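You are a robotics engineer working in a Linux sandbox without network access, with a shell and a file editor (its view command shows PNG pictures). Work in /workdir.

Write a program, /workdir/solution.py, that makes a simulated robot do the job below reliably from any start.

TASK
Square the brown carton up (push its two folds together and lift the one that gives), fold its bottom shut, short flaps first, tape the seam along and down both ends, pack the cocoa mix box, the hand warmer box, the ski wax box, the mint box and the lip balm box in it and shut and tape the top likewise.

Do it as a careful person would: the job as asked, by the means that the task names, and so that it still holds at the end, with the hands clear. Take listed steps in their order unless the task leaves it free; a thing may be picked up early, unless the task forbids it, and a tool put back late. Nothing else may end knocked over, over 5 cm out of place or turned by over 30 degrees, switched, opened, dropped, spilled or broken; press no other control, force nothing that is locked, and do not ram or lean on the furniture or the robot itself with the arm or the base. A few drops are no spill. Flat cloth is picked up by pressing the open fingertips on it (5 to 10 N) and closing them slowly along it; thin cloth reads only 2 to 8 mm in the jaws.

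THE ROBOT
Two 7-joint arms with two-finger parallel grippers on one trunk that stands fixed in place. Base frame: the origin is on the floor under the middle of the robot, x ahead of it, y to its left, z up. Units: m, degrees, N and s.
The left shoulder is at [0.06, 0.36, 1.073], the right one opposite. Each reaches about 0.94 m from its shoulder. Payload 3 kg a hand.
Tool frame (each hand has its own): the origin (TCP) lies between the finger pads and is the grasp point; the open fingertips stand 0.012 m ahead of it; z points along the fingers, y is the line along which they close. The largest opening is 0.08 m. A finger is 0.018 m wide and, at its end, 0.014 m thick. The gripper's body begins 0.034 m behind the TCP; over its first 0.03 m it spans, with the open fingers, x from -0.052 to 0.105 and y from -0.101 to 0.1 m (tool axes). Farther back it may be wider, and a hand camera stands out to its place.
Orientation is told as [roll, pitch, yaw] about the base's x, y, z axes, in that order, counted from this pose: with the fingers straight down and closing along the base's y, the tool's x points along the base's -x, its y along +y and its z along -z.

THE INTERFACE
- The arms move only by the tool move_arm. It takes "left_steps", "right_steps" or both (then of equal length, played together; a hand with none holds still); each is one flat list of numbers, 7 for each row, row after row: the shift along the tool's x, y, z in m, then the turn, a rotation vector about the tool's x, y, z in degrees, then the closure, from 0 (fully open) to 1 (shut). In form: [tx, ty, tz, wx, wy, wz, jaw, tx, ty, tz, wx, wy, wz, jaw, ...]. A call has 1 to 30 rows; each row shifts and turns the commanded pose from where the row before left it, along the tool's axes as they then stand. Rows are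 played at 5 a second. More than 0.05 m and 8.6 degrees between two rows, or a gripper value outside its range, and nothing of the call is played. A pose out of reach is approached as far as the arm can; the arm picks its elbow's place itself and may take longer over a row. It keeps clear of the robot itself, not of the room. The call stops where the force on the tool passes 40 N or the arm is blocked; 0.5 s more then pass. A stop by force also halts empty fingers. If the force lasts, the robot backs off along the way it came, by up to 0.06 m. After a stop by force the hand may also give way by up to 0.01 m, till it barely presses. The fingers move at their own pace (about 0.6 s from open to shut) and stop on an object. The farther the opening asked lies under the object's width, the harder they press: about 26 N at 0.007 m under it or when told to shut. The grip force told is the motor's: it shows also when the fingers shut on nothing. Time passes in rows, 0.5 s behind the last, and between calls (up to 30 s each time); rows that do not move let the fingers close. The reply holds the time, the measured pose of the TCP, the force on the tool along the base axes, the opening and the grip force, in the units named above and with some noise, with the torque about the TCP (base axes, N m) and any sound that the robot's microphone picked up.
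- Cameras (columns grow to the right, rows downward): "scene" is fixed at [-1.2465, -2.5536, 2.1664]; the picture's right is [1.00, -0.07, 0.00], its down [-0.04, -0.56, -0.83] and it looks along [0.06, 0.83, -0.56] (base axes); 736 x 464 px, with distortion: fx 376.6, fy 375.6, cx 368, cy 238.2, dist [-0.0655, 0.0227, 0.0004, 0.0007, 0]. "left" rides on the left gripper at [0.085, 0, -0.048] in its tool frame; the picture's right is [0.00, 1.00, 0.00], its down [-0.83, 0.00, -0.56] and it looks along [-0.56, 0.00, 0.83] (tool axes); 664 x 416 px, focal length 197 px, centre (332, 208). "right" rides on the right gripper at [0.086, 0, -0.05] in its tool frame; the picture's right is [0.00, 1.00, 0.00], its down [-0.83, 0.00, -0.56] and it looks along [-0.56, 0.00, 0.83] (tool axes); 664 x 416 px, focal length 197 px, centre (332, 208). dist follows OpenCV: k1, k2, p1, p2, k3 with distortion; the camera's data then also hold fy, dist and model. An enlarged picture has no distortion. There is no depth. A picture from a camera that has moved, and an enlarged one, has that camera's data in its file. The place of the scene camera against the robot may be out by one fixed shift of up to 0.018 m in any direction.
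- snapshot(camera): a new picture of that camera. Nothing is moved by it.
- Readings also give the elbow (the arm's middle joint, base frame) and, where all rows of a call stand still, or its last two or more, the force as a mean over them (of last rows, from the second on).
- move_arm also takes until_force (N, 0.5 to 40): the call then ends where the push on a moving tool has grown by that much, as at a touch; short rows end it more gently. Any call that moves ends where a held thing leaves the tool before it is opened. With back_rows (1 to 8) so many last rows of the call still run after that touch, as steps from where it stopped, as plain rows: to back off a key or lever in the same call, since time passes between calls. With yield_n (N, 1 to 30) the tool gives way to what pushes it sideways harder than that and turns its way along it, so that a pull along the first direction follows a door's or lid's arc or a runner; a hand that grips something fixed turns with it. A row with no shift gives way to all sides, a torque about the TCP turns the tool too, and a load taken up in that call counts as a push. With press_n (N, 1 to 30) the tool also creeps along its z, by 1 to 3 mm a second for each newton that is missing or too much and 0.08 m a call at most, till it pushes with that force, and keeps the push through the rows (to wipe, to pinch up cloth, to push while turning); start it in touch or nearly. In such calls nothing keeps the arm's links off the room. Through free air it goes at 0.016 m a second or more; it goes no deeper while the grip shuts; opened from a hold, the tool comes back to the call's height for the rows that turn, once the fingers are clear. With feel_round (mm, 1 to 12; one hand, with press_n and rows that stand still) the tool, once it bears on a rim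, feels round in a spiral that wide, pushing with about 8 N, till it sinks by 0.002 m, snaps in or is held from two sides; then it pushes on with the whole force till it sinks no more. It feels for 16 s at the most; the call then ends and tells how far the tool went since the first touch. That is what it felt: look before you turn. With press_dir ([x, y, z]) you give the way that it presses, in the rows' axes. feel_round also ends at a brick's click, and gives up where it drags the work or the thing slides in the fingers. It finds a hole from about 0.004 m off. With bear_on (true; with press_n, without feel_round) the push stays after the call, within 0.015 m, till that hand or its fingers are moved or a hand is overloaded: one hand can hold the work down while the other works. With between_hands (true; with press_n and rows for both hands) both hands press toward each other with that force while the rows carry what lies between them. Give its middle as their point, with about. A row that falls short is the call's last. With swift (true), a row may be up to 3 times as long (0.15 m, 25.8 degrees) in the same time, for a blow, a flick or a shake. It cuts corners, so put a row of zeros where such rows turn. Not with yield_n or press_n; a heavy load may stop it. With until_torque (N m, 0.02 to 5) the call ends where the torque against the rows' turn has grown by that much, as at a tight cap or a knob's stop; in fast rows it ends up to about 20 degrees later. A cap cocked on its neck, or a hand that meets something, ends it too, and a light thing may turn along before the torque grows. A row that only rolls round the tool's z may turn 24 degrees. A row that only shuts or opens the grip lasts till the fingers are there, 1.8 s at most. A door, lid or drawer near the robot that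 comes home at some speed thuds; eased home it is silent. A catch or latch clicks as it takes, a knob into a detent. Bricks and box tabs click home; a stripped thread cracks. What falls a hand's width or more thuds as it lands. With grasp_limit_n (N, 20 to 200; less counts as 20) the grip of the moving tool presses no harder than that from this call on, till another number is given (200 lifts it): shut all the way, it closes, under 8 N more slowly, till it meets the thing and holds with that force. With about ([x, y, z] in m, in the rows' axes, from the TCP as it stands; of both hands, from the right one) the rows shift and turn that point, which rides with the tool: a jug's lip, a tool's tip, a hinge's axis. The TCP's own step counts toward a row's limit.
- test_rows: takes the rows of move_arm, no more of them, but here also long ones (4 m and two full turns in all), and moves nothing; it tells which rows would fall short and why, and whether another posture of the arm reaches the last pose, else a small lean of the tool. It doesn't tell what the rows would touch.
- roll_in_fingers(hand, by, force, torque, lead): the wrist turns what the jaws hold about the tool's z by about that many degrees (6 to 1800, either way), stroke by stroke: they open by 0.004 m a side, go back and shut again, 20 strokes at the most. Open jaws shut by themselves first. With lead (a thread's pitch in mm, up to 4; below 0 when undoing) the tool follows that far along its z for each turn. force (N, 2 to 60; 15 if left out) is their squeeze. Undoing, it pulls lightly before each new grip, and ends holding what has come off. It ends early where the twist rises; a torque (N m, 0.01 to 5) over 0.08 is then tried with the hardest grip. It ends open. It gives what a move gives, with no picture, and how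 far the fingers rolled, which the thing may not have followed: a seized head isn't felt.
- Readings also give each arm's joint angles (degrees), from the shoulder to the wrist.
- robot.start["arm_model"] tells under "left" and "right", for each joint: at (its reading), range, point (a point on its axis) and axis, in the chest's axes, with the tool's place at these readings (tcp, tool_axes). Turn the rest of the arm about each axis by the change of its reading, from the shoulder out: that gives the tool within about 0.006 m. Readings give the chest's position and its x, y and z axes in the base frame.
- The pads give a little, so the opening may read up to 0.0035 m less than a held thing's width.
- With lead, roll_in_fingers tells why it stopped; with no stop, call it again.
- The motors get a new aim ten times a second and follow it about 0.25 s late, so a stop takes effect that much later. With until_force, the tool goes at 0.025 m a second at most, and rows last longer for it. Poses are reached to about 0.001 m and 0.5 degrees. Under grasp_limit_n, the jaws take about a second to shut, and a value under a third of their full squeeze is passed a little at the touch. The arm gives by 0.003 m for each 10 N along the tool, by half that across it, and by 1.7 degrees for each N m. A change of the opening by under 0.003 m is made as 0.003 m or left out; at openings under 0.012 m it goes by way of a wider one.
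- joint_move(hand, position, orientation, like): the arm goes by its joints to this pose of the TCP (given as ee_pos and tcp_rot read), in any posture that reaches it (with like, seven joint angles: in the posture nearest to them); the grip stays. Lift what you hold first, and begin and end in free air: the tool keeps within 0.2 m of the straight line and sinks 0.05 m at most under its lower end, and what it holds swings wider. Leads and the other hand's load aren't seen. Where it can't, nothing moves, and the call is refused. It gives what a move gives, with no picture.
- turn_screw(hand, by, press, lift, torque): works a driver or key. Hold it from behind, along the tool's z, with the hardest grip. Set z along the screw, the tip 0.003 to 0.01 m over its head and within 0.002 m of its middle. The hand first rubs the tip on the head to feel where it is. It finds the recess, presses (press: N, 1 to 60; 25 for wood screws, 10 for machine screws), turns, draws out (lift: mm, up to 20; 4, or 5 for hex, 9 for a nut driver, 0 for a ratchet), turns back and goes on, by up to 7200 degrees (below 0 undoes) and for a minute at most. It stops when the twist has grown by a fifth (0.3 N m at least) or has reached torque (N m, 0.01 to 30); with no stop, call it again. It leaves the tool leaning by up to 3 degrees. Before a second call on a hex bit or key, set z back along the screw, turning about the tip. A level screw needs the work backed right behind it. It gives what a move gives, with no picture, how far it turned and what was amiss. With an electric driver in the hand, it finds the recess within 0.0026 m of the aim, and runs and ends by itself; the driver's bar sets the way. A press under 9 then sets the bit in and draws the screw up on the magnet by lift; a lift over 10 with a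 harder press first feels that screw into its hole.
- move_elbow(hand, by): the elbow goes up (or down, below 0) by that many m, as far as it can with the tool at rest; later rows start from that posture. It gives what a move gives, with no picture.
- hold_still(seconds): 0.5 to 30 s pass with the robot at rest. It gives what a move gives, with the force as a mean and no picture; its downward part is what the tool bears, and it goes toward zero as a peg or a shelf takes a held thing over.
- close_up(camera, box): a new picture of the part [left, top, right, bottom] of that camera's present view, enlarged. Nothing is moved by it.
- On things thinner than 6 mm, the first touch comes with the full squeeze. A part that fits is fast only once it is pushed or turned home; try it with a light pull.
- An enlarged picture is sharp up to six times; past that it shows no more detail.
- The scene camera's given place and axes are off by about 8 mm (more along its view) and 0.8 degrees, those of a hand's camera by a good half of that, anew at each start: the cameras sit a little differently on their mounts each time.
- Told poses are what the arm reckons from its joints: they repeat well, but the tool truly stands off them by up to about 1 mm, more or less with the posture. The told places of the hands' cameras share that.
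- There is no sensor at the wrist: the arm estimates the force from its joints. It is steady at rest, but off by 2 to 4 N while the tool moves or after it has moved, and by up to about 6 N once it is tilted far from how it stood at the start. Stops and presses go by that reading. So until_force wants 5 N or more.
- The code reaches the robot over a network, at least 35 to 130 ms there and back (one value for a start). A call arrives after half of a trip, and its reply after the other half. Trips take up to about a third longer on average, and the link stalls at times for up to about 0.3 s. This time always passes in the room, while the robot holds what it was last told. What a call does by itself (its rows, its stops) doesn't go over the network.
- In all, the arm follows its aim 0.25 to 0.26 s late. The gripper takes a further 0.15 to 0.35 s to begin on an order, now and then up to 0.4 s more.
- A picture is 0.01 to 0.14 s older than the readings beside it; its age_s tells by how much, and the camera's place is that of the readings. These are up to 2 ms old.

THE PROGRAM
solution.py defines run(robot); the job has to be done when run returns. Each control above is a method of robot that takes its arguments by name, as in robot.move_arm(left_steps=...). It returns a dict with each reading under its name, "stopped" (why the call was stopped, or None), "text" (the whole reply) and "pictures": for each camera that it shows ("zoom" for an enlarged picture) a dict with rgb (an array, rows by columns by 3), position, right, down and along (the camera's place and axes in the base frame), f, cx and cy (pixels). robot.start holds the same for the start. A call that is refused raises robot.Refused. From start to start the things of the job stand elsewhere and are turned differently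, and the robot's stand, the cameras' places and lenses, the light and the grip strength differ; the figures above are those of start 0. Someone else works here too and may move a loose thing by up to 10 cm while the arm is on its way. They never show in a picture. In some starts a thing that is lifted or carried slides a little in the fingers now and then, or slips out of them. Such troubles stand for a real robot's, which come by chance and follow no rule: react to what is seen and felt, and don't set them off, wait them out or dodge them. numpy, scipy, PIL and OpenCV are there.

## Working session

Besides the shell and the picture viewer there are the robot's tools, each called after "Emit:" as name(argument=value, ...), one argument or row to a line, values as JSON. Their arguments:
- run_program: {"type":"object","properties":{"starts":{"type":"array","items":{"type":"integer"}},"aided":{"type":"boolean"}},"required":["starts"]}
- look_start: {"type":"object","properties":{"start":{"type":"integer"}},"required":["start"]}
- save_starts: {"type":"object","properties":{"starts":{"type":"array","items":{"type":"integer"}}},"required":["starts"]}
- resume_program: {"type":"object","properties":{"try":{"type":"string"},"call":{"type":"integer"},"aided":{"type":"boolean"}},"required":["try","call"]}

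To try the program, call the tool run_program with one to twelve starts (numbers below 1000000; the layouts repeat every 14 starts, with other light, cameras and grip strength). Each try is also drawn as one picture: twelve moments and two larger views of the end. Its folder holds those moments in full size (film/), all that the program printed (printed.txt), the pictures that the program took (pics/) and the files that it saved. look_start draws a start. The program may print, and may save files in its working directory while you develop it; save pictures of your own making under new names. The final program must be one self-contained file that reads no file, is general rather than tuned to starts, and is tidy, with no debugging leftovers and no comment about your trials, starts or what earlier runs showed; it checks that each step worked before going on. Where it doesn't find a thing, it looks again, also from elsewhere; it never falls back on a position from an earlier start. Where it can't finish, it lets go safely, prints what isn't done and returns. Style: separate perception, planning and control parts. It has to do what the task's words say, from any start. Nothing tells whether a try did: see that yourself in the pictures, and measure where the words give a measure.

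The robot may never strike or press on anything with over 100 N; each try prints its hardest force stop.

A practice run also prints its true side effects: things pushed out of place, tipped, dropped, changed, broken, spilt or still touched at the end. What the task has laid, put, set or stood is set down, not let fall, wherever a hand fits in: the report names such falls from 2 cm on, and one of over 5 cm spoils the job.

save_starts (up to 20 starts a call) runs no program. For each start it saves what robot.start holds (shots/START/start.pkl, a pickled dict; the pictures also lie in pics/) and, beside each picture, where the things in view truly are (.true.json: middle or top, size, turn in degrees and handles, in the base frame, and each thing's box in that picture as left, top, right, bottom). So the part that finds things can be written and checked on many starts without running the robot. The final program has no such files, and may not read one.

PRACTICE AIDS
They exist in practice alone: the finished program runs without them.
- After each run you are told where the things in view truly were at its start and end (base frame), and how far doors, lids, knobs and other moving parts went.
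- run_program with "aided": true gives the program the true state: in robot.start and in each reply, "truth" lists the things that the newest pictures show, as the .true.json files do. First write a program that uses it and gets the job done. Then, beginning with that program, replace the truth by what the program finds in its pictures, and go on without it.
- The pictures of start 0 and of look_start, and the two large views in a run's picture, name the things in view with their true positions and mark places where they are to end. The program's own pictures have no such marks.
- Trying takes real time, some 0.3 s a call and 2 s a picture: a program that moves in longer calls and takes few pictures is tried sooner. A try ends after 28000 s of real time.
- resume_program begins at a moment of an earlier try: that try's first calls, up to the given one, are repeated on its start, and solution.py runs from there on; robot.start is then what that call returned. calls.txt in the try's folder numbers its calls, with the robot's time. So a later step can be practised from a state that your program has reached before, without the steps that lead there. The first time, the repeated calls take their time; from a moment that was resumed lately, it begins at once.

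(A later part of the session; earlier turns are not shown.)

View /workdir/v/a.png

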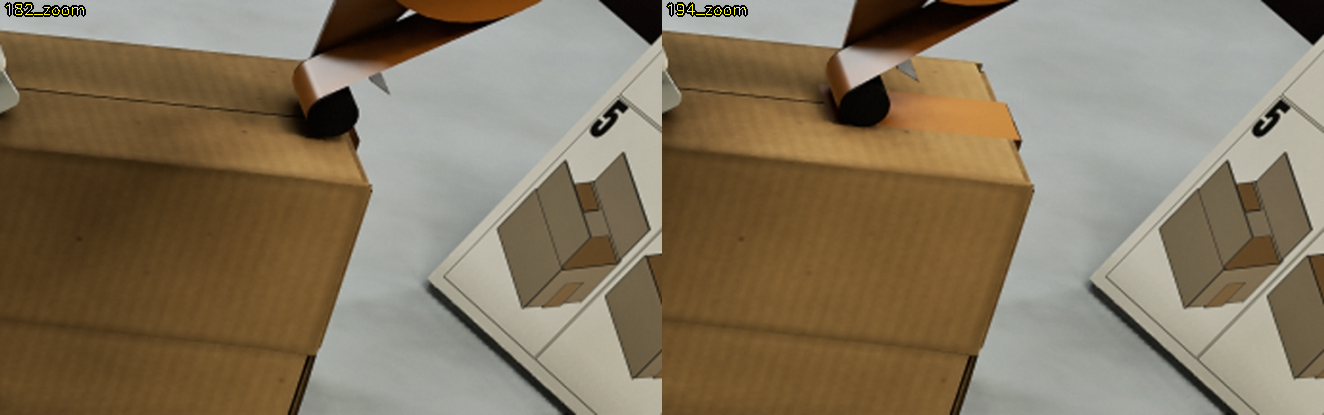

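```bash
cd /workdir; ls; ls dev runs | head -80; cat dev/base0.py
```

```text
dev
pics
runs
shots
solution.py
start0
v
dev:
base0.py
kin.py
last.sh
m.py
show.sh
steps.py
tools.py

runs:
002_start1
003_start1
004_start3
005_start7
006_start5
007_start5
008_start5
009_start5
010_start5
011_start3
011_start5
012_start5
013_start5
014_start5
015_start5
016_start2
016_start3
016_start5
017_start5
018_start5
019_start5
020_start5
021_start5
022_start5
023_start5
024_start5
025_start5
026_start5
027_start5
028_start5
029_start5
030_start5
031_start5
032_start5
033_start5
import numpy as np, cv2, json
from scipy.spatial.transform import Rotation as Rot
R0=np.diag([-1.,1,-1])
def rpy(r=0,p=0,y=0): return Rot.from_euler('xyz',[r,p,y],degrees=True).as_matrix()@R0
def torpy(R): return Rot.from_matrix(R@R0).as_euler('xyz',degrees=True)
def unit(v): v=np.asarray(v,float); return v/np.linalg.norm(v)
def frame(z,y):
    z=unit(z); y=np.asarray(y,float); y=unit(y-z*(y@z)); return np.column_stack([np.cross(y,z),y,z])
class Bot:
    def __init__(s,robot):
        s.r=robot; s.last=robot.start; s.jaw={'left':0.,'right':0.}
        s.truth=robot.start.get('truth'); s.cmd={h:s.pose(h) for h in s.jaw}
        for h in s.jaw: s.jaw[h]=1.0 if s.last[h+'_grasp_force']>5 else float(np.clip(1-s.last[h+'_grip_width']/0.08,0,1))
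    def sync(s,*hs):
        for h in hs or s.jaw: s.cmd[h]=s.pose(h)
    def pose(s,h): return np.array(s.last[h+'_ee_pos']), rpy(*s.last[h+'_tcp_rot'])
    def take(s,res):
        if 'left_ee_pos' in res or 'right_ee_pos' in res:
            s.last={**s.last,**res}
        if 'truth' in res: s.truth=res['truth']
        for l in res['text'].split('\n'):
            if 'heard' in l: print('   SOUND',l)
        return res
    def rows(s,h,ways,n):
        p,R=s.cmd[h]; out=[]
        for (q,Q,j),k in zip(ways,n):
            rv=Rot.from_matrix(R.T@Q).as_rotvec()
            p0,Ra=p,R
            for i in range(1,k+1):
                pn=p0+(q-p0)*i/k; Rn=Ra@Rot.from_rotvec(rv*i/k).as_matrix()
                out.append(list(R.T@(pn-p))+list(Rot.from_matrix(R.T@Rn).as_rotvec(degrees=True))+[j])
                p,R=pn,Rn
        return out
    def go(s,step=0.04,turn=8,**kw):
        hs={h:kw.pop(h) for h in ('left','right') if h in kw}
        W={}
        for h,ws in hs.items():
            if not isinstance(ws,list): ws=[ws]
            p,R=s.cmd[h]; j=s.jaw[h]; L=[]
            for w in ws:
                if w[0] is not None: p=np.array(w[0],float)
                if len(w)>1 and w[1] is not None: R=w[1]
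                if len(w)>2 and w[2] is not None: j=w[2]
                L.append((p,R,j))
            W[h]=L; s.jaw[h]=j
        m=len(next(iter(W.values()))); n=[1]*m
        for h,L in W.items():
            p,R=s.cmd[h]
            for i,(q,Q,j) in enumerate(L):
                n[i]=max(n[i],int(np.ceil(np.linalg.norm(q-p)/step)),int(np.ceil(np.degrees(Rot.from_matrix(R.T@Q).magnitude())/turn)))
                p,R=q,Q
        rows={h:s.rows(h,L,n) for h,L in W.items()}
        N=sum(n)
        for a in range(0,N,30):
            res=s.take(s.r.move_arm(**{h+'_steps':[float(x) for r in rr[a:a+30] for x in r] for h,rr in rows.items()},**kw))
            if res['stopped']: break
        for h,L in W.items():
            s.cmd[h]=L[-1][:2]
            if res['stopped'] or 'press_n' in kw: s.sync(h)
            elif np.linalg.norm(s.pose(h)[0]-L[-1][0])>0.02: print('SHORT',h,L[-1][0],s.pose(h)[0],[l for l in res['text'].split('\n') if not l.startswith(('left_','right_','chest','time'))]); s.sync(h)
        return res
def save(name,pic):
    cv2.imwrite(name+'.png',np.asarray(pic['rgb'])[:,:,::-1])
    json.dump({k:(np.asarray(v).tolist()) for k,v in pic.items() if k!='rgb'},open(name+'.json','w'))
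def project(pic,P):
    P=np.atleast_2d(np.asarray(P,float))-np.asarray(pic['position'])
    z=P@np.asarray(pic['along']); x=P@np.asarray(pic['right'])/z; y=P@np.asarray(pic['down'])/z
    if pic.get('dist') is not None:
        k1,k2,p1,p2,k3=pic['dist']; r=x*x+y*y; g=1+k1*r+k2*r*r+k3*r**3
        x,y=x*g+2*p1*x*y+p2*(r+2*x*x), y*g+p1*(r+2*y*y)+2*p2*x*y
    return np.column_stack([pic['cx']+pic['f']*x,pic['cy']+pic.get('fy',pic['f'])*y])
CAMP=np.array([0.0855,0,-0.049]); CAMR=np.column_stack([[0,1,0],[-0.827,0,-0.562],[-0.562,0,0.827]])
def campose(eye,target,right):
    a=unit(np.array(target,float)-eye); r=np.array(right,float); r=unit(r-a*(r@a)); C=np.column_stack([r,np.cross(a,r),a])
    R=Rot.from_matrix(C@CAMR.T).as_matrix(); return np.array(eye)-R@CAMP,R
def zoom_scene(robot,P,rad=0.35,pic=None):
    pic=pic or SCENE[0]
    c=project(pic,P)[0]; d=np.linalg.norm(np.array(P)-pic['position']); r=pic['f']*rad/d
    H,W=pic['rgb'].shape[:2]
    return robot.close_up(camera='scene',box=[int(max(0,c[0]-r*1.5)),int(max(0,c[1]-r)),int(min(W,c[0]+r*1.5)),int(min(H,c[1]+r))])
SCENE=[None]
def T(b,name):
    for t in b.truth:
        if t['name']==name: return t
def rot(ax,deg): return Rot.from_rotvec(unit(ax)*np.radians(deg)).as_matrix()
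def rep(b,tag,h='right'):
    L=b.last
    print(f"{tag}: t={L['time']} {h} p={np.round(L[h+'_ee_pos'],4).tolist()} r={L[h+'_tcp_rot']} F={L[h+'_force']} M={L[h+'_ft_torque']} w={L[h+'_grip_width']} g={L[h+'_grasp_force']} q={L[h+'_joint angles']}", [l for l in L['text'].split('\n') if not l.startswith(('left','right','chest','time'))])
def angles(b):
    print('   ',{t['name'].replace('brown carton ',''):t['now'] for t in b.truth if 'now' in t},[(t['name'],t['centre'],t['yaw'],t['tilt']) for t in b.truth if t['name'] in('brown carton','red tape gun')])
def zoom(b,cam,P,rad):
    if cam=='scene': return b.take(zoom_scene(b.r,P,rad))
    p,R=b.pose(cam); C=R@CAMR
    pic=dict(position=p+R@CAMP,right=C[:,0],down=C[:,1],along=C[:,2],f=197.,cx=332.,cy=208.)
    c=project(pic,P)[0]; r=max(197*rad/np.linalg.norm(np.array(P)-pic['position']),30)
    return b.take(b.r.close_up(camera=cam,box=[int(max(0,c[0]-r*1.6)),int(max(0,c[1]-r)),int(min(664,c[0]+r*1.6)),int(min(416,c[1]+r))]))
X,Y,Z=np.eye(3)
def flat_frame(b):
    t=T(b,'brown carton inside'); a=np.radians(t['yaw']); u=-np.array([np.cos(a),np.sin(a),0]); v=np.cross(u,Z)
    C=np.array(t['top'])+0.0445*v; C[2]=0.74
    return C,u,v
def ang(b):
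    s={t['name'].replace('brown carton ','').replace(' flap','').replace('bottom','b').replace('top','t'):t['now'] for t in b.truth if 'now' in t and abs(t['now'])>0.3}
    print('     ',dict(sorted(s.items())),[(t.get('centre',t.get('top')),t['yaw'],t.get('tilt')) for t in b.truth if t['name'] in('brown carton','brown carton inside')])
def rp(b,tag):
    L=b.last
    print(tag,'t',L['time'],' | '.join(f"{h[0]} {np.round(L[h+'_ee_pos'],3).tolist()} F{L[h+'_force']} w{L[h+'_grip_width']}" for h in ('left','right')),(L['stopped'] or '')[:70])
    ang(b)
import builtins
def print(*a,**k):
    with open('log.txt','a') as f: builtins.print(*a,**k,file=f)
```

```bash
cd /workdir; cat dev/steps.py; echo ------; sed -n '/^def run/,$p' solution.py
```

```text
rad=np.radians
def cs(d): return np.cos(rad(d))
def sn(d): return np.sin(rad(d))
def square(b,hold=60):
    C,u,v=flat_frame(b)
    def RL(t): return frame(-Z*cs(t)-u*sn(t),v)
    def RR(t): return frame(-Z*cs(t)+u*sn(t),v)
    pl=C+0.122*u+0.014*Z; pr=C-0.277*u+0.015*Z
    b.go(left=(pl+0.08*Z,RL(0),0.5),right=(pr+0.08*Z,RR(20),0.5))
    b.go(left=(pl,),right=(pr,),step=0.015); rp(b,'down')
    b.go(right=(pr+0.03*u,),until_force=8); rp(b,'pushed')
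    l0,Rl=b.cmd['left']; r0,Rr=b.pose('right')
    H=C+u*((l0-C)@u-0.009-0.225)+0.003*Z
    def folds(th,be): return H+0.222*(u*cs(be)+Z*sn(be)), H+0.151*(-u*cs(th-be)+Z*sn(th-be))
    fl,fr=folds(2,0); ol=Rl.T@(l0-fl); orr=Rr.T@(r0-fr)
    def hands(th,be,tl,tr,gap=0,sh=0):
        fl,fr=folds(th,be); d=unit(fl-fr)
        return (fl+gap*d+RL(tl)@ol+sh*u,RL(tl)),(fr+(0.003-gap)*d+RR(tr)@orr+sh*u,RR(tr))
    st=[np.array([2,0,0,20,0.,0])]
    def to(*a,n=4):
        a=np.array((a+(0,))[:6],float); w=[hands(*(st[0]+(a-st[0])*k/n)) for k in range(1,n+1)]; st[0]=a
        b.go(left=[x[0] for x in w],right=[x[1] for x in w],step=0.012); rp(b,str(a.tolist()))
    to(2,0,0,20,-0.005,n=2); to(15,0,0,20,-0.006);to(30,0,0,20,-0.006); to(50,0,0,15,-0.004)
    to(70,14,15,20,0); to(90,25,28,22,0); to(120,40,35,25,0); to(133,48,42,32,0)
    b.take(b.r.hold_still(seconds=hold))
    to(133,48,42,32,0,0.06)
    to(120,52,32,36,0,0.06); to(105,58,14,42,0,0.06); to(92,66,0,48,0,0.06); to(84,74,0,54,0,0.06)
    l,r=b.cmd['left'][0],b.cmd['right'][0]
    for k in range(1,4):
        b.go(right=(r-0.005*k*u,),step=0.002); rp(b,f'out {k}')
    b.go(left=(l+0.04*u,),right=(r-0.04*u+0.02*Z,),step=0.01); rp(b,'free')
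    b.go(left=(l+0.08*u,),right=(r-0.07*u+0.12*Z,)); rp(b,'free')
    return u,v
def lying(b):
    t=T(b,'brown carton inside'); a=rad(t['yaw']); u=-np.array([np.cos(a),np.sin(a),0]); v=np.cross(u,Z)
    C=np.array(t['top'])+0.0445*v; C[2]=0.74
    return C,u,v
def sq_poses(G,n,half,roll,al=20):
    """hands on both sides of G along n (n points to the left hand); roll 0: camera up"""
    out={}
    for h,s in (('left',1),('right',-1)):
        up=rot(n,roll)@Z; inn=-s*n
        z=inn*cs(al)-up*sn(al); x=up*cs(al)+inn*sn(al); R=np.column_stack([x,np.cross(z,x),z])
        out[h]=(G-inn*(half+0.012*cs(al)+0.009*sn(al)),R)
    return out
def defl(b): return {h:(b.pose(h)[0]-b.cmd[h][0]).round(4).tolist() for h in ('left','right')}
def grip_poses(G,B,half,roll,al=20):
    """B: columns (away, to the left hand, up) of the gripped walls"""
    n=B[:,1]; out={}
    for h,s in (('left',1),('right',-1)):
        up=rot(n,roll)@B[:,2]; inn=-s*n
        z=inn*cs(al)-up*sn(al); x=up*cs(al)+inn*sn(al); R=np.column_stack([x,np.cross(z,x),z])
        out[h]=(G-inn*(half+0.012*cs(al)+0.009*sn(al)),R)
    return out
def flip(b,c0,B0,g,roll0,c1,B1,lift,jaw=0.25,half=0.0765,pre=0.007,al=20,skew=0,fine=False):
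    """c0,B0: middle and axes before; g: grip offset in B0; afterwards the middle is at c1, axes B1 turned by 90"""
    n=B0[:,1]; hz=c0[2]-0.74
    def gp(h,sk=skew):
        Bs=rot(B0[:,0],-sk)@B0; foot=c0-hz*Z-n*hz*np.tan(rad(skew))
        G=foot+Bs@(g+[0,0,hz/cs(skew)])
        return {k:(p+s*h*n,R) for s,(k,(p,R)) in zip((1,-1),grip_poses(G,Bs,0,roll0,al).items())}
    P=gp(half+0.03)
    b.go(left=(P['left'][0]+0.04*Z+0.03*n,P['left'][1],jaw),right=(P['right'][0]+0.04*Z-0.03*n,P['right'][1],jaw)); rp(b,'pre')
    b.go(**P,step=0.02); rp(b,'beside'); rep(b,'','left'); rep(b,'','right')
    b.go(**gp(half+0.003),step=0.005); rp(b,'near')
    b.go(**gp(half-pre),step=0.002); rp(b,'squeezed'); print(defl(b))
    zoom(b,'scene',c0,0.3)
    if skew:
        b.go(**gp(half-pre,0),step=0.005,turn=3); rp(b,'squared'); print(defl(b))
        c0=c0-n*hz*np.tan(rad(skew))+Z*hz*(1/cs(skew)-1)
    w=[]; rv=Rot.from_matrix(B1@B0.T).as_rotvec()
    for k in range(0,11):
        c=c0+(c1-c0)*k/10; c[2]=0.74+lift
        B=Rot.from_rotvec(rv*k/10).as_matrix()@B0@rot(Y,9*k)
        w.append(grip_poses(c+B@g,B,half-pre,roll0,al))
    b.go(left=w[0]['left'],right=w[0]['right'],step=0.015); rp(b,'lifted'); print(defl(b))
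    if fine:
        for x in w[1:]: b.go(**x,turn=5); zl,zr=b.pose('left')[1][:,2],b.pose('right')[1][:,2]; rp(b,f'turn {zl.round(3)} {zr.round(3)} {zl@zr:.3f}')
    else: b.go(left=[x['left'] for x in w[1:]],right=[x['right'] for x in w[1:]],turn=5)
    rp(b,'turned'); rep(b,'','left'); rep(b,'','right'); print(defl(b))
    zoom(b,'scene',c0,0.3)
    G1=c1+B@g+0.001*Z
    b.go(**grip_poses(G1,B,half-pre,roll0,al),step=0.008); rp(b,'lowered')
    b.go(**grip_poses(G1,B,half+0.025,roll0,al),step=0.004); rp(b,'released')
    zoom(b,'scene',c0,0.3)
    b.go(**grip_poses(G1+0.05*Z,B,half+0.08,roll0,al))
def carton(b):
    """middle, axes (long, toward the front wall, toward the bottom) and fold angle, from the truth"""
    f=T(b,'brown carton'); return f
def walls(b):
    return {k:np.array(T(b,f'brown carton {k} wall')['centre']) for k in ('left','right','back') if T(b,f'brown carton {k} wall')}
def outline(jaw_gap):
    """points on the fingers and the palm, tool frame"""
    P=[]
    for d in np.linspace(0,0.046,24):
        t=0.014+0.012*max(d-0.012,0)/0.034; w=0.009+0.0015*d/0.046
        for s in (1,-1):
            for y in (jaw_gap/2,jaw_gap/2+t):
                for x in (w,-w): P.append((x,s*y,0.012-d))
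    return np.array(P)
def on_flap(H,inw,th,r,R,gap,finger,side):
    """TCP so that the finger (0: both) bears on the flap at radius r; side +1: on its outer face"""
    e=Z*cs(th)+inw*sn(th); m=side*(Z*sn(th)-inw*cs(th))
    P=outline(gap)
    if finger: P=P[P[:,1]*finger>0]
    tip=P[P[:,2]>0.0119].mean(0)
    Q=(P-tip)@R.T; k=(r+Q@e<0.076)
    return H+r*e+m*(0.002-(Q[k]@m).min())-R@tip
def leanR(a,n,s,lam,pitch=0):
    return rot(n,-pitch)@rot(a,-s*lam)@np.column_stack([-a,n,-Z])
def spread(b,c,a,to):
    n=np.cross(Z,a); W={'left':[],'right':[]}
    plan=[(5,30,.105),(5,30,0.055),(0,30,0.055),(-15,30,0.055),(-30,30,0.055),(-45,25,0.052),(-60,20,0.05),(-75,10,0.045),(-90,0,0.04),(-105,0,0.04),(-120,0,0.04)]
    for h,s in (('left',1),('right',-1)):
        H=c+s*0.077*n+0.051*Z
        for th,lam,r in plan:
            if th<to: break
            R=leanR(a,n,s,lam); p=on_flap(H,-s*n,min(th,0),min(r,0.055),R,0.08,-s,-1)
            if th>0: p=p-s*n*0.008+Z*(r-0.055)
            W[h].append((p,R,0.))
    b.go(**{h:(w[0][0]+0.03*Z+s*0.02*n,w[0][1],0.) for s,(h,w) in zip((1,-1),W.items())}); rp(b,'above')
    for k in range(len(W['left'])):
        b.go(**{h:w[k] for h,w in W.items()},step=0.008); rp(b,f'spread {plan[k]}')
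        if k==2: zoom(b,'scene',c,0.25)
    zoom(b,'scene',c,0.25)
    b.go(**{h:(w[-1][0]+0.12*Z,) for h,w in W.items()},step=0.02); rp(b,'up')
def fold_short(b,c,a,to=128):
    n=np.cross(Z,a); W={'left':[],'right':[]}
    plan=[(0,0.055),(15,0.055),(30,0.055),(45,0.052),(60,0.048),(75,0.04),(90,0.033),(105,0.032),(118,0.032),(128,0.032)]
    for h,s,pitch in (('left',-1,30),('right',1,0)):
        H=c+s*0.1115*a+0.047*Z; R=leanR(a,n,0,0,pitch)
        W[h]=[(on_flap(H,-s*a,th,r,R,0.02,0,1),R,0.75) for th,r in plan if th<=to]
    pre={h:W[h][0][0]+s*0.012*a for h,s in (('left',-1),('right',1))}
    b.go(**{h:(pre[h]+0.07*Z+s*0.15*n,W[h][0][1],0.75) for h,s in (('left',1),('right',-1))})
    b.go(**{h:(pre[h]+0.07*Z,) for h in W}); rp(b,'above'); rep(b,'','left'); rep(b,'')
    b.go(**{h:(pre[h],) for h in W},step=0.015); rp(b,'beside')
    for k in range(len(W['left'])):
        b.go(**{h:w[k] for h,w in W.items()},step=0.006); rp(b,f'short {plan[k]}')
    zoom(b,'scene',c,0.25)
    b.go(**{h:(w[-1][0]+0.10*Z,) for h,w in W.items()},step=0.02); rp(b,'up')
    b.go(**{h:(W[h][-1][0]+0.10*Z+s*0.2*n,) for h,s in (('left',1),('right',-1))}); rp(b,'away')
    zoom(b,'scene',c,0.25)
def fold_long(b,c,a,th0=-45):
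    n=np.cross(Z,a); W={'left':[],'right':[]}
    plan=[(th,lam,r) for th,lam,r in [(-75,55,.055),(-60,55,.055),(-45,55,.055),(-30,55,0.055),(-15,55,0.055),(0,55,0.055),(15,55,0.055),(30,55,0.055),(45,55,0.052),(60,58,0.048),(75,60,0.042),(85,60,0.038),(92,60,0.036),(98,60,0.036)] if th>=th0]
    for h,s in (('left',1),('right',-1)):
        H=c+s*0.077*n+0.051*Z
        for th,lam,r in plan:
            R=leanR(a,n,s,lam); W[h].append((on_flap(H,-s*n,th,r,R,0.0,0,1),R,1.))
    b.go(**{h:(w[0][0]+0.07*Z+s*0.05*n,w[0][1],1.) for s,(h,w) in zip((1,-1),W.items())}); rp(b,'above')
    b.go(**{h:(w[0][0]+s*0.03*n,) for s,(h,w) in zip((1,-1),W.items())},step=0.02); rp(b,'beside')
    for k in range(len(plan)):
        b.go(**{h:w[k] for h,w in W.items()},step=0.008); rp(b,f'long {plan[k]}')
        if b.last['stopped']: break
        if plan[k][0]==45: zoom(b,'scene',c,0.25)
    zoom(b,'scene',c,0.25)
    b.go(**{h:(b.cmd[h][0]+0.07*Z+s*0.05*n,) for s,h in zip((1,-1),W)},step=0.015); rp(b,'up')
    b.go(**{h:(b.cmd[h][0]+0.04*Z+s*0.1*n,leanR(a,n,s,0)) for s,h in zip((1,-1),W)}); rp(b,'away')
    zoom(b,'scene',c,0.25)
def rp(b,tag):
    L=b.last
    s={t['name'].replace('brown carton ','').replace(' flap','').replace(' bottom','B').replace(' top','T').replace('ack','').replace('ront','').replace('eft','').replace('ight',''):round(t['now']) for t in b.truth if 'now' in t and abs(t['now'])>1 and t['name'] not in('brown carton right wall','brown carton back wall')}
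    t=T(b,'brown carton')
    print(tag,'|',' '.join(f"{h[0]}{np.round(np.array(L[h+'_ee_pos'])*1000).astype(int).tolist()} F{np.round(L[h+'_force']).astype(int).tolist()}".replace(', ',',') for h in ('left','right')),' '.join(f'{k}{v}' for k,v in sorted(s.items())),t and (t['centre'],t['yaw'],t['tilt']),(L['stopped'] or '')[:70])
def long_way(c,a,s,th0):
    n=np.cross(Z,a); H=c+s*0.077*n+0.051*Z
    plan=[p for p in [(-75,55,.058),(-60,55,.058),(-45,55,.058),(-30,55,0.06),(-15,55,0.06),(0,55,0.058),(15,55,0.055),(30,55,0.052),(45,55,0.049),(60,58,0.046),(75,60,0.044),(85,60,0.042),(92,60,0.042),(100,60,0.042)] if p[0]>=th0]
    return plan,[(on_flap(H,-s*n,th,r,leanR(a,n,s,lam),0.0,0,1),leanR(a,n,s,lam),1.) for th,lam,r in plan]
def shut_long(b,c,a,th0=-45):
    n=np.cross(Z,a)
    RA=rot(a,8)@np.column_stack([-n,-a,-Z]); pA=c-0.02*n+(0.049+0.012)*Z
    plan,W=long_way(c,a,1,th0)
    b.go(right=(pA+0.09*Z-0.1*n,RA,0.),left=(W[0][0]+0.07*Z+0.05*n,W[0][1],1.))
    b.go(right=(pA+0.06*Z,),left=(W[0][0]+0.03*n,)); rp(b,'above')
    b.go(right=(pA-0.004*Z,),step=0.008); rp(b,'shorts held'); zoom(b,'scene',c,0.25)
    for p,w in zip(plan,W):
        b.go(left=w,step=0.008); rp(b,f'left {p}')
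        if b.last['stopped']: return
    zoom(b,'scene',c,0.25)
    plan,W=long_way(c,a,-1,th0)
    b.go(right=[(pA+0.08*Z-0.01*n,),(pA+0.10*Z-0.15*n,)],step=0.02); rp(b,'out')
    b.go(right=[(W[0][0]+0.12*Z-0.05*n,leanR(a,n,0,0),1.),(W[0][0]+0.07*Z-0.05*n,W[0][1]),(W[0][0]-0.03*n,)]); rp(b,'beside')
    for p,w in zip(plan,W):
        b.go(right=w,step=0.008); rp(b,f'right {p}')
        if b.last['stopped']: return
    zoom(b,'scene',c,0.25)
    HS=((1,'left'),(-1,'right'))
    b.go(**{h:(b.cmd[h][0]+0.06*Z+s*0.04*n,) for s,h in HS},step=0.015); rp(b,'up')
    b.go(**{h:(b.cmd[h][0]+0.06*Z+s*0.12*n,leanR(a,n,s,0)) for s,h in HS}); rp(b,'away')
    zoom(b,'scene',c,0.25)
def fork(b,c,a,along=-0.075,pitch=30,deep=0.008):
    n=np.cross(Z,a); R=leanR(a,n,0,0,pitch); top=c+along*a+0.053*Z
    low=0.012*cs(pitch)+0.009*sn(pitch)
    b.go(left=(top+0.11*Z,R,0.)); rp(b,'over')
    for h,gap in ((0.045,0.08),(0.03,0.07),(0.015,0.06),(0.005,0.055),(0,0.055),(-deep,0.055)):
        b.go(left=(top+(h+low)*Z,R,1-gap/0.08),step=0.006); rp(b,f'fork {h}')
    zoom(b,'scene',c,0.25)
GRIP=np.array([-0.18,0.0325,0]); RG=np.diag([-1.,1,-1])
def gunpose(roller,d,phi):
    G=np.column_stack([d,np.cross(Z,d),Z])@rot(Y,phi)@rot(X,90)
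    return roller+G@GRIP,G@RG
def take_gun(b):
    t=T(b,'red tape gun') or dict(centre=[0.712,-0.542,0.769],yaw=4.); G=rot(Z,t['yaw']); r=np.array(t['centre'])+G@[0.1415,-0.0505,0]
    p=r+G@GRIP; R=G@RG
    b.go(right=(p+0.25*Z,R,0.2)); b.go(right=(p+0.05*Z,)); b.go(right=(p,),step=0.012); b.go(right=(None,None,1.)); rep(b,'gun')
    b.go(right=(p+0.25*Z,),step=0.02); rep(b,'lifted')
    return p,R
def standing(b,c):
    zoom(b,'scene',c,0.25); f=T(b,'brown carton'); a=rot(Z,f['yaw'])@X; a*=np.sign(a[0]); W=walls(b); n=np.cross(Z,a)
    fc=np.array(f['centre']); c=(fc+W['back'])/2 if 'back' in W else fc-0.077*n*np.sign((fc-c)@n)
    print('carton',c,f['yaw']); return c,a
def gunrep(b,tag):
    p,R=b.pose('right'); G=R@RG; r=p-G@GRIP; t=T(b,'red tape gun')
    rp(b,f"{tag} roller{np.round(r*1000).astype(int).tolist()} d{np.round((p-b.cmd['right'][0])*1000,1).tolist()} M{b.last['right_ft_torque']}")
    x=[l for l in b.last['text'].split('\n') if not l.startswith(('left','right','chest','time')) and l.strip()]
    if x: print('   TEXT',x)
def snap(b,cam='scene'): return b.take(b.r.snapshot(camera=cam))['pictures'][cam]
HOLD=[GRIP,RG]
def gunpose(roller,d,phi):
    G=np.column_stack([d,np.cross(Z,d),Z])@rot(Y,phi)@rot(X,90)
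    return roller+G@HOLD[0],G@HOLD[1]
def take_gun(b,pitch=4,al=-0.178):
    t=T(b,'red tape gun') or dict(centre=[0.712,-0.542,0.769],yaw=4.); G=rot(Z,t['yaw']); r=np.array(t['centre'])+G@[0.1415,-0.0505,0]
    p=r+G@[al,0.0325,0]; R=G@rot(Y,-pitch)@RG
    b.go(right=(p+0.25*Z,R,0.4)); b.go(right=(p+0.05*Z,)); b.go(right=(p+0.003*Z,),step=0.012)
    b.go(right=(p-0.02*Z,),step=0.001,until_force=10); rep(b,'touch')
    b.go(right=(None,None,1.)); p,R=b.pose('right'); HOLD[:]=[G.T@(p-r),G.T@R]; print('HOLD',HOLD[0].tolist(),HOLD[1].tolist())
    b.go(right=(p+0.25*Z,),step=0.02); gunrep(b,'lifted',1)
    return p,R
def gunrep(b,tag,look=0):
    if look: snap(b,'right')
    p,R=b.pose('right'); G=R@HOLD[1].T; r=p-G@HOLD[0]; t=T(b,'red tape gun'); L=b.last; e=''
    if t and look: e=f" ERR{np.round(G.T@(np.array(t['handles'][0])-r)*1000-[-235,33,0]).tolist()}{np.round(G.T@(np.array(t['centre'])-r)*1000-[-141.5,50.5,0]).tolist()}"
    k=T(b,'brown carton')
    print(f"{tag} roller{np.round(r*1000).astype(int).tolist()} F{L['right_force']} M{L['right_ft_torque']} w{L['right_grip_width']} LF{L['left_force']}{e}",k and (k['centre'],k['yaw'],k['tilt']),{t['name'][13:]:round(t['now']) for t in b.truth if 'now' in t and ('front' in t['name'] or 'back' in t['name']) and 'flap' in t['name'] and abs(t['now'])>3 and abs(t['now']-90)>1},L['stopped'] or '')
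def calib(b):
    snap(b,'right'); t=T(b,'red tape gun'); p,R=b.pose('right'); G=R@HOLD[1].T
    h,c=np.array(t['handles'][0]),np.array(t['centre']); h0,c0=np.array([-0.235,0.033,0]),np.array([-0.1415,0.0505,0])
    u0=unit(G@(c0-h0)); u1=unit(c-h); ax=np.cross(u0,u1); G=Rot.from_rotvec(ax).as_matrix()@G
    r=(h+c)/2-G@(h0+c0)/2; HOLD[:]=[G.T@(p-r),G.T@R]; print('calib',np.degrees(R.T@ax).round(1),HOLD[0].round(4).tolist(),HOLD[1].round(5).tolist())
------
def run(robot):
    b=Bot(robot); SCENE[0]=snap(b); c=np.array([0.6635,-0.062,0.866]); a=rot(Z,-15)@X
    HOLD[:]=[np.array([-0.1787,0.0323,-0.0121]),rot(Y,-10)@RG]
    far=c+0.1135*a+0.053*Z
    def to(s,h,phi,step=0.005,look=0): b.go(right=gunpose(far+s*a+(h+0.003)*Z,a,phi),step=step,turn=6); gunrep(b,f'{s} {h} {phi}',look)
    to(0.035,-0.05,100,0.015)
    for s in (0.018,0.012,0.007): to(s,-0.05,100,0.003)
    for h in (-0.04,-0.03,-0.02,-0.01,0): to(0.007,h,100)
    to(0.006,0.008,97); to(0.0,0.014,92,look=1); to(-0.008,0.016,85); to(-0.015,0.014,80,look=1)
    zoom(b,'scene',far,0.12)
    for s,h in ((-0.02,0.010),(-0.03,0.008),(-0.045,0.008),(-0.06,0.008),(-0.08,0.008)): to(s,h,75,look=1)
    zoom(b,'scene',far,0.12)
```

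```bash
cd /workdir; cat dev/last.sh dev/show.sh dev/m.py; cat dev/kin.py; cat dev/tools.py; ls runs/033_start5 runs/033_start5/pics | head -40; cut -c1-250 runs/033_start5/log.txt; tail -5 runs/033_start5/calls.txt | cut -c1-200
```

```text
#!/bin/bash
# newest run folder
ls -d /workdir/runs/*/ | sort -V | tail -${1:-1} | head -1
#!/bin/bash
cd /workdir; P=$(dev/last.sh); echo $P; cat $P/log.txt $P/printed.txt | cut -c1-${W:-260}
python3 dev/m.py v/a.png ${1:-3} ${2:-0.7} $(ls $P/pics/*.png | grep -v 000_ | sort )
import sys,cv2,numpy as np,os
# montage: m.py out cols [scale] files...   (hand pictures are turned by 180 if name ends with @)
out=sys.argv[1]; cols=int(sys.argv[2]); sc=float(sys.argv[3]); ims=[]
for f in sys.argv[4:]:
    fl=f.endswith('@'); f=f.rstrip('@')
    im=cv2.imread(f)
    if im is None: continue
    if fl: im=im[::-1,::-1].copy()
    im=cv2.resize(im,None,fx=sc,fy=sc,interpolation=cv2.INTER_AREA if sc<1 else cv2.INTER_CUBIC)
    cv2.putText(im,os.path.basename(f)[:-4],(3,14),0,0.5,(0,0,0),3); cv2.putText(im,os.path.basename(f)[:-4],(3,14),0,0.5,(0,255,255),1); ims.append(im)
h=max(i.shape[0] for i in ims); w=max(i.shape[1] for i in ims)
rows=(len(ims)+cols-1)//cols
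M=np.zeros((rows*h,cols*w,3),np.uint8)
for k,i in enumerate(ims): M[k//cols*h:k//cols*h+i.shape[0],k%cols*w:k%cols*w+i.shape[1]]=i
cv2.imwrite(out,M); print(M.shape)
import pickle,numpy as np,sys
sys.path.insert(0,'/workdir/dev')
from base0 import *
import builtins; print=builtins.print
np.set_printoptions(suppress=True,precision=3,linewidth=200)
M=pickle.load(open('/workdir/shots/0/start.pkl','rb'))['arm_model']; CH=np.array([0,0,1.073])
def rodr(a,t):
    K=np.array([[0,-a[2],a[1]],[a[2],0,-a[0]],[-a[1],a[0],0]]); return np.eye(3)+np.sin(t)*K+(1-np.cos(t))*K@K
class Arm:
    def __init__(s,h):
        m=M[h]; s.at=np.array(m['at']); s.rng=np.array(m['range']); s.pt=np.array(m['point'])+CH
        s.ax=np.array([unit(a) for a in m['axis']]); s.tcp=np.array(m['tcp'])+CH; s.R=Rot.from_matrix(np.array(m['tool_axes']).T).as_matrix()
    def fk(s,q):
        R=np.eye(3); t=np.zeros(3); P=[];A=[]
        for i in range(7):
            P.append(R@s.pt[i]+t); A.append(R@s.ax[i])
            Q=rodr(s.ax[i],np.radians(q[i]-s.at[i])); t=t+R@(s.pt[i]-Q@s.pt[i]); R=R@Q
        return R@s.tcp+t,R@s.R,np.array(P),np.array(A)
    def ik(s,p,R,q,it=60):
        q=np.array(q,float); mid=s.rng.mean(1); half=(s.rng[:,1]-s.rng[:,0])/2
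        for k in range(it):
            pp,RR,P,A=s.fk(q); e=np.r_[p-pp,0.3*Rot.from_matrix(R@RR.T).as_rotvec()]
            J=np.vstack([np.cross(A,pp-P).T,0.3*A.T]); Ji=J.T@np.linalg.inv(J@J.T+1e-4*np.eye(6))
            x=(q-mid)/half; g=-0.1*(x**7)-0.004*np.radians(q-s.at)*np.array([1,0,3,0,1,0,0])
            d=Ji@e+(np.eye(7)-np.linalg.pinv(J)@J)@g*(k<it-8); d*=min(1,0.3/np.abs(d).max())
            q=np.clip(q+np.degrees(d),s.rng[:,0],s.rng[:,1])
        pp,RR,P,A=s.fk(q)
        return q,np.linalg.norm(p-pp)+0.3*Rot.from_matrix(R@RR.T).magnitude(),P
    def follow(s,ways,q=None,verbose=True,tags=None):
        q=s.at.copy() if q is None else q; p,R=s.fk(q)[:2]; out=[]
        for n,(p1,R1,*_) in enumerate(ways):
            rv=Rot.from_matrix(R.T@R1).as_rotvec(); k=int(max(np.linalg.norm(p1-p)/0.05,np.linalg.norm(rv)/0.25))+1
            for i in range(1,k+1): q,e,P=s.ik(p+(p1-p)*i/k,R@Rot.from_rotvec(rv*i/k).as_matrix(),q,12 if i<k else 40)
            p,R=np.array(p1),R1; mg=np.minimum(q-s.rng[:,0],s.rng[:,1]-q)
            out.append((q.copy(),e,mg.min(),P))
            if verbose: print(tags[n] if tags else n,'tcp',p,'q',q.round(0),'err %.3f'%e,'margin %.0f j%d'%(mg.min(),mg.argmin()+1),'wrist',P[4],'elbow',P[3])
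        return out
L,Rt=Arm('left'),Arm('right')
import json,cv2,numpy as np,pickle,sys
sys.path.insert(0,'/workdir/dev')
from base0 import *
def load(f):
    f=f.replace('.png','')
    p=json.load(open(f+'.json')); p['rgb']=cv2.imread(f+'.png')[:,:,::-1].copy()
    for k in ('position','right','down','along'): p[k]=np.array(p[k])
    return p
def ortho(pic,o,ex,ey,xr,yr,res=0.0005,grid=0.01):
    xs=np.arange(xr[0],xr[1],res); ys=np.arange(yr[1],yr[0],-res)
    X,Y=np.meshgrid(xs,ys); P=np.array(o)+X[...,None]*np.array(ex)+Y[...,None]*np.array(ey)
    uv=project(pic,P.reshape(-1,3)).reshape(*X.shape,2).astype(np.float32)
    im=cv2.remap(pic['rgb'],uv[...,0]-0.5,uv[...,1]-0.5,cv2.INTER_CUBIC)
    if grid:
        for gx in np.arange(np.ceil(xr[0]/grid),xr[1]/grid):
            for gy in np.arange(np.ceil(yr[0]/grid),yr[1]/grid):
                c=(int(round((gx*grid-xr[0])/res)),int(round((yr[1]-gy*grid)/res)))
                big=gx%5==0 and gy%5==0
                cv2.circle(im,c,2 if big else 1,(0,255,255) if not big else (0,0,255),-1)
                if big: cv2.putText(im,f'{gx*grid*1000:.0f},{gy*grid*1000:.0f}',(c[0]+3,c[1]-3),0,0.35,(0,0,255),1)
    return im
def wr(f,im): cv2.imwrite(f,np.ascontiguousarray(im[:,:,::-1]))
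runs/033_start5:
calls.txt
film
film.png
log.txt
pics
printed.txt
solution.py

runs/033_start5/pics:
164_right.json
164_right.png
165_scene.json
165_scene.png
178_right.json
178_right.png
181_right.json
181_right.png
182_zoom.json
182_zoom.png
184_right.json
184_right.png
186_right.json
186_right.png
189_right.json
189_right.png
191_right.json
191_right.png
193_right.json
193_right.png
194_zoom.json
194_zoom.png
0.035 -0.05 100 roller[806, -100, 872] F[1.8, -2.4, -5.7] M[0.27, 0.24, 0.18] w0.022 LF[-3.2, 0.1, 17.7] ([0.683, 0.012, 0.866], 165.0, 90) {} 
0.018 -0.05 100 roller[790, -95, 873] F[1.8, -1.3, -5.2] M[0.31, 0.2, 0.13] w0.022 LF[-2.7, -0.1, 17.4] ([0.683, 0.012, 0.866], 165.0, 90) {} 
0.012 -0.05 100 roller[786, -95, 872] F[4.0, -2.2, -5.5] M[0.25, -0.22, 0.27] w0.022 LF[-2.9, -0.1, 17.7] ([0.683, 0.012, 0.866], 165.0, 90) {} 
   SOUND heard: rip
0.007 -0.05 100 roller[784, -95, 871] F[6.1, -2.7, -4.8] M[0.04, -0.58, 0.25] w0.022 LF[-3.0, 0.2, 17.8] ([0.683, 0.012, 0.866], 165.0, 90) {} 
0.007 -0.04 100 roller[784, -95, 880] F[5.6, -2.1, -5.2] M[-0.07, -0.43, 0.14] w0.022 LF[-3.2, 0.1, 17.7] ([0.683, 0.012, 0.866], 165.0, 90) {} 
   SOUND heard: rip
0.007 -0.03 100 roller[783, -95, 892] F[6.2, -2.7, -5.8] M[0.11, -0.39, 0.3] w0.022 LF[-3.0, 0.2, 17.5] ([0.683, 0.012, 0.866], 165.0, 90) {} 
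0.007 -0.02 100 roller[783, -95, 900] F[6.1, -2.3, -6.3] M[0.14, -0.43, 0.34] w0.022 LF[-3.2, 0.0, 17.8] ([0.683, 0.012, 0.866], 165.0, 90) {} 
   SOUND heard: rip
0.007 -0.01 100 roller[783, -95, 911] F[5.7, -1.8, -6.6] M[-0.02, -0.49, 0.0] w0.022 LF[-3.2, 0.1, 17.7] ([0.683, 0.012, 0.866], 165.0, 90) {} 
0.007 0 100 roller[782, -95, 922] F[3.2, -2.1, -3.7] M[0.09, -0.16, -0.17] w0.022 LF[-3.6, 0.5, 18.0] ([0.683, 0.012, 0.866], 165.0, 90) {} 
0.006 0.008 97 roller[778, -92, 930] F[1.5, -1.6, -5.6] M[0.06, 0.12, 0.18] w0.022 LF[-3.1, 0.5, 17.8] ([0.683, 0.012, 0.866], 165.0, 90) {} 
0.0 0.014 92 roller[772, -92, 936] F[3.1, -1.8, -4.7] M[0.26, 0.37, 0.11] w0.022 LF[-3.1, 0.1, 17.5] ERR[3.0, -0.0, 0.0][3.0, -1.0, 0.0] ([0.683, 0.012, 0.866], 165.0, 90) {} 
-0.008 0.016 85 roller[764, -90, 939] F[0.9, -2.4, -5.0] M[0.2, 0.25, -0.11] w0.022 LF[-2.9, 0.2, 17.7] ([0.683, 0.012, 0.866], 165.0, 90) {} 
-0.015 0.014 80 roller[757, -87, 936] F[2.2, -2.5, -4.8] M[0.17, 0.34, 0.04] w0.022 LF[-2.4, -0.4, 17.0] ERR[3.0, -1.0, 1.0][3.0, -1.0, 1.0] ([0.683, 0.012, 0.866], 165.0, 90) {} 
   SOUND heard: rip
-0.02 0.01 75 roller[751, -86, 933] F[2.9, -1.6, -0.5] M[0.42, 0.36, 0.21] w0.022 LF[-2.1, -0.5, 16.9] ERR[3.0, -0.0, 1.0][3.0, -1.0, 2.0] ([0.683, 0.012, 0.866], 165.0, 90) {} 
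-0.03 0.008 75 roller[744, -84, 933] F[2.6, -1.9, 4.3] M[0.02, -0.08, 0.01] w0.022 LF[-2.3, -0.6, 17.1] ERR[2.0, -1.0, 1.0][3.0, -1.0, 1.0] ([0.683, 0.012, 0.866], 165.0, 90) {} 
   SOUND heard: rip
-0.045 0.008 75 roller[729, -80, 933] F[1.8, -2.4, 2.0] M[0.25, 0.08, 0.01] w0.022 LF[-2.3, -0.4, 17.1] ERR[3.0, -1.0, 1.0][3.0, -0.0, 1.0] ([0.683, 0.012, 0.866], 165.0, 90) {} 
   SOUND heard: rip
-0.06 0.008 75 roller[714, -75, 933] F[3.7, -2.9, 2.6] M[0.13, -0.04, 0.21] w0.022 LF[-2.0, -0.6, 17.1] ERR[3.0, -1.0, 1.0][3.0, -1.0, 1.0] ([0.683, 0.012, 0.866], 165.0, 90) {} 
   SOUND heard: rip
-0.08 0.008 75 roller[696, -71, 933] F[3.7, -1.9, 2.4] M[0.03, 0.11, 0.06] w0.022 LF[-2.5, -0.4, 17.0] ERR[3.0, -0.0, 1.0][3.0, -1.0, 1.0] ([0.683, 0.012, 0.866], 165.0, 90) {} 
157 216.7 s move_arm
158 216.8 s snapshot
159 218.3 s move_arm
160 218.3 s snapshot
161 218.4 s close_up
```

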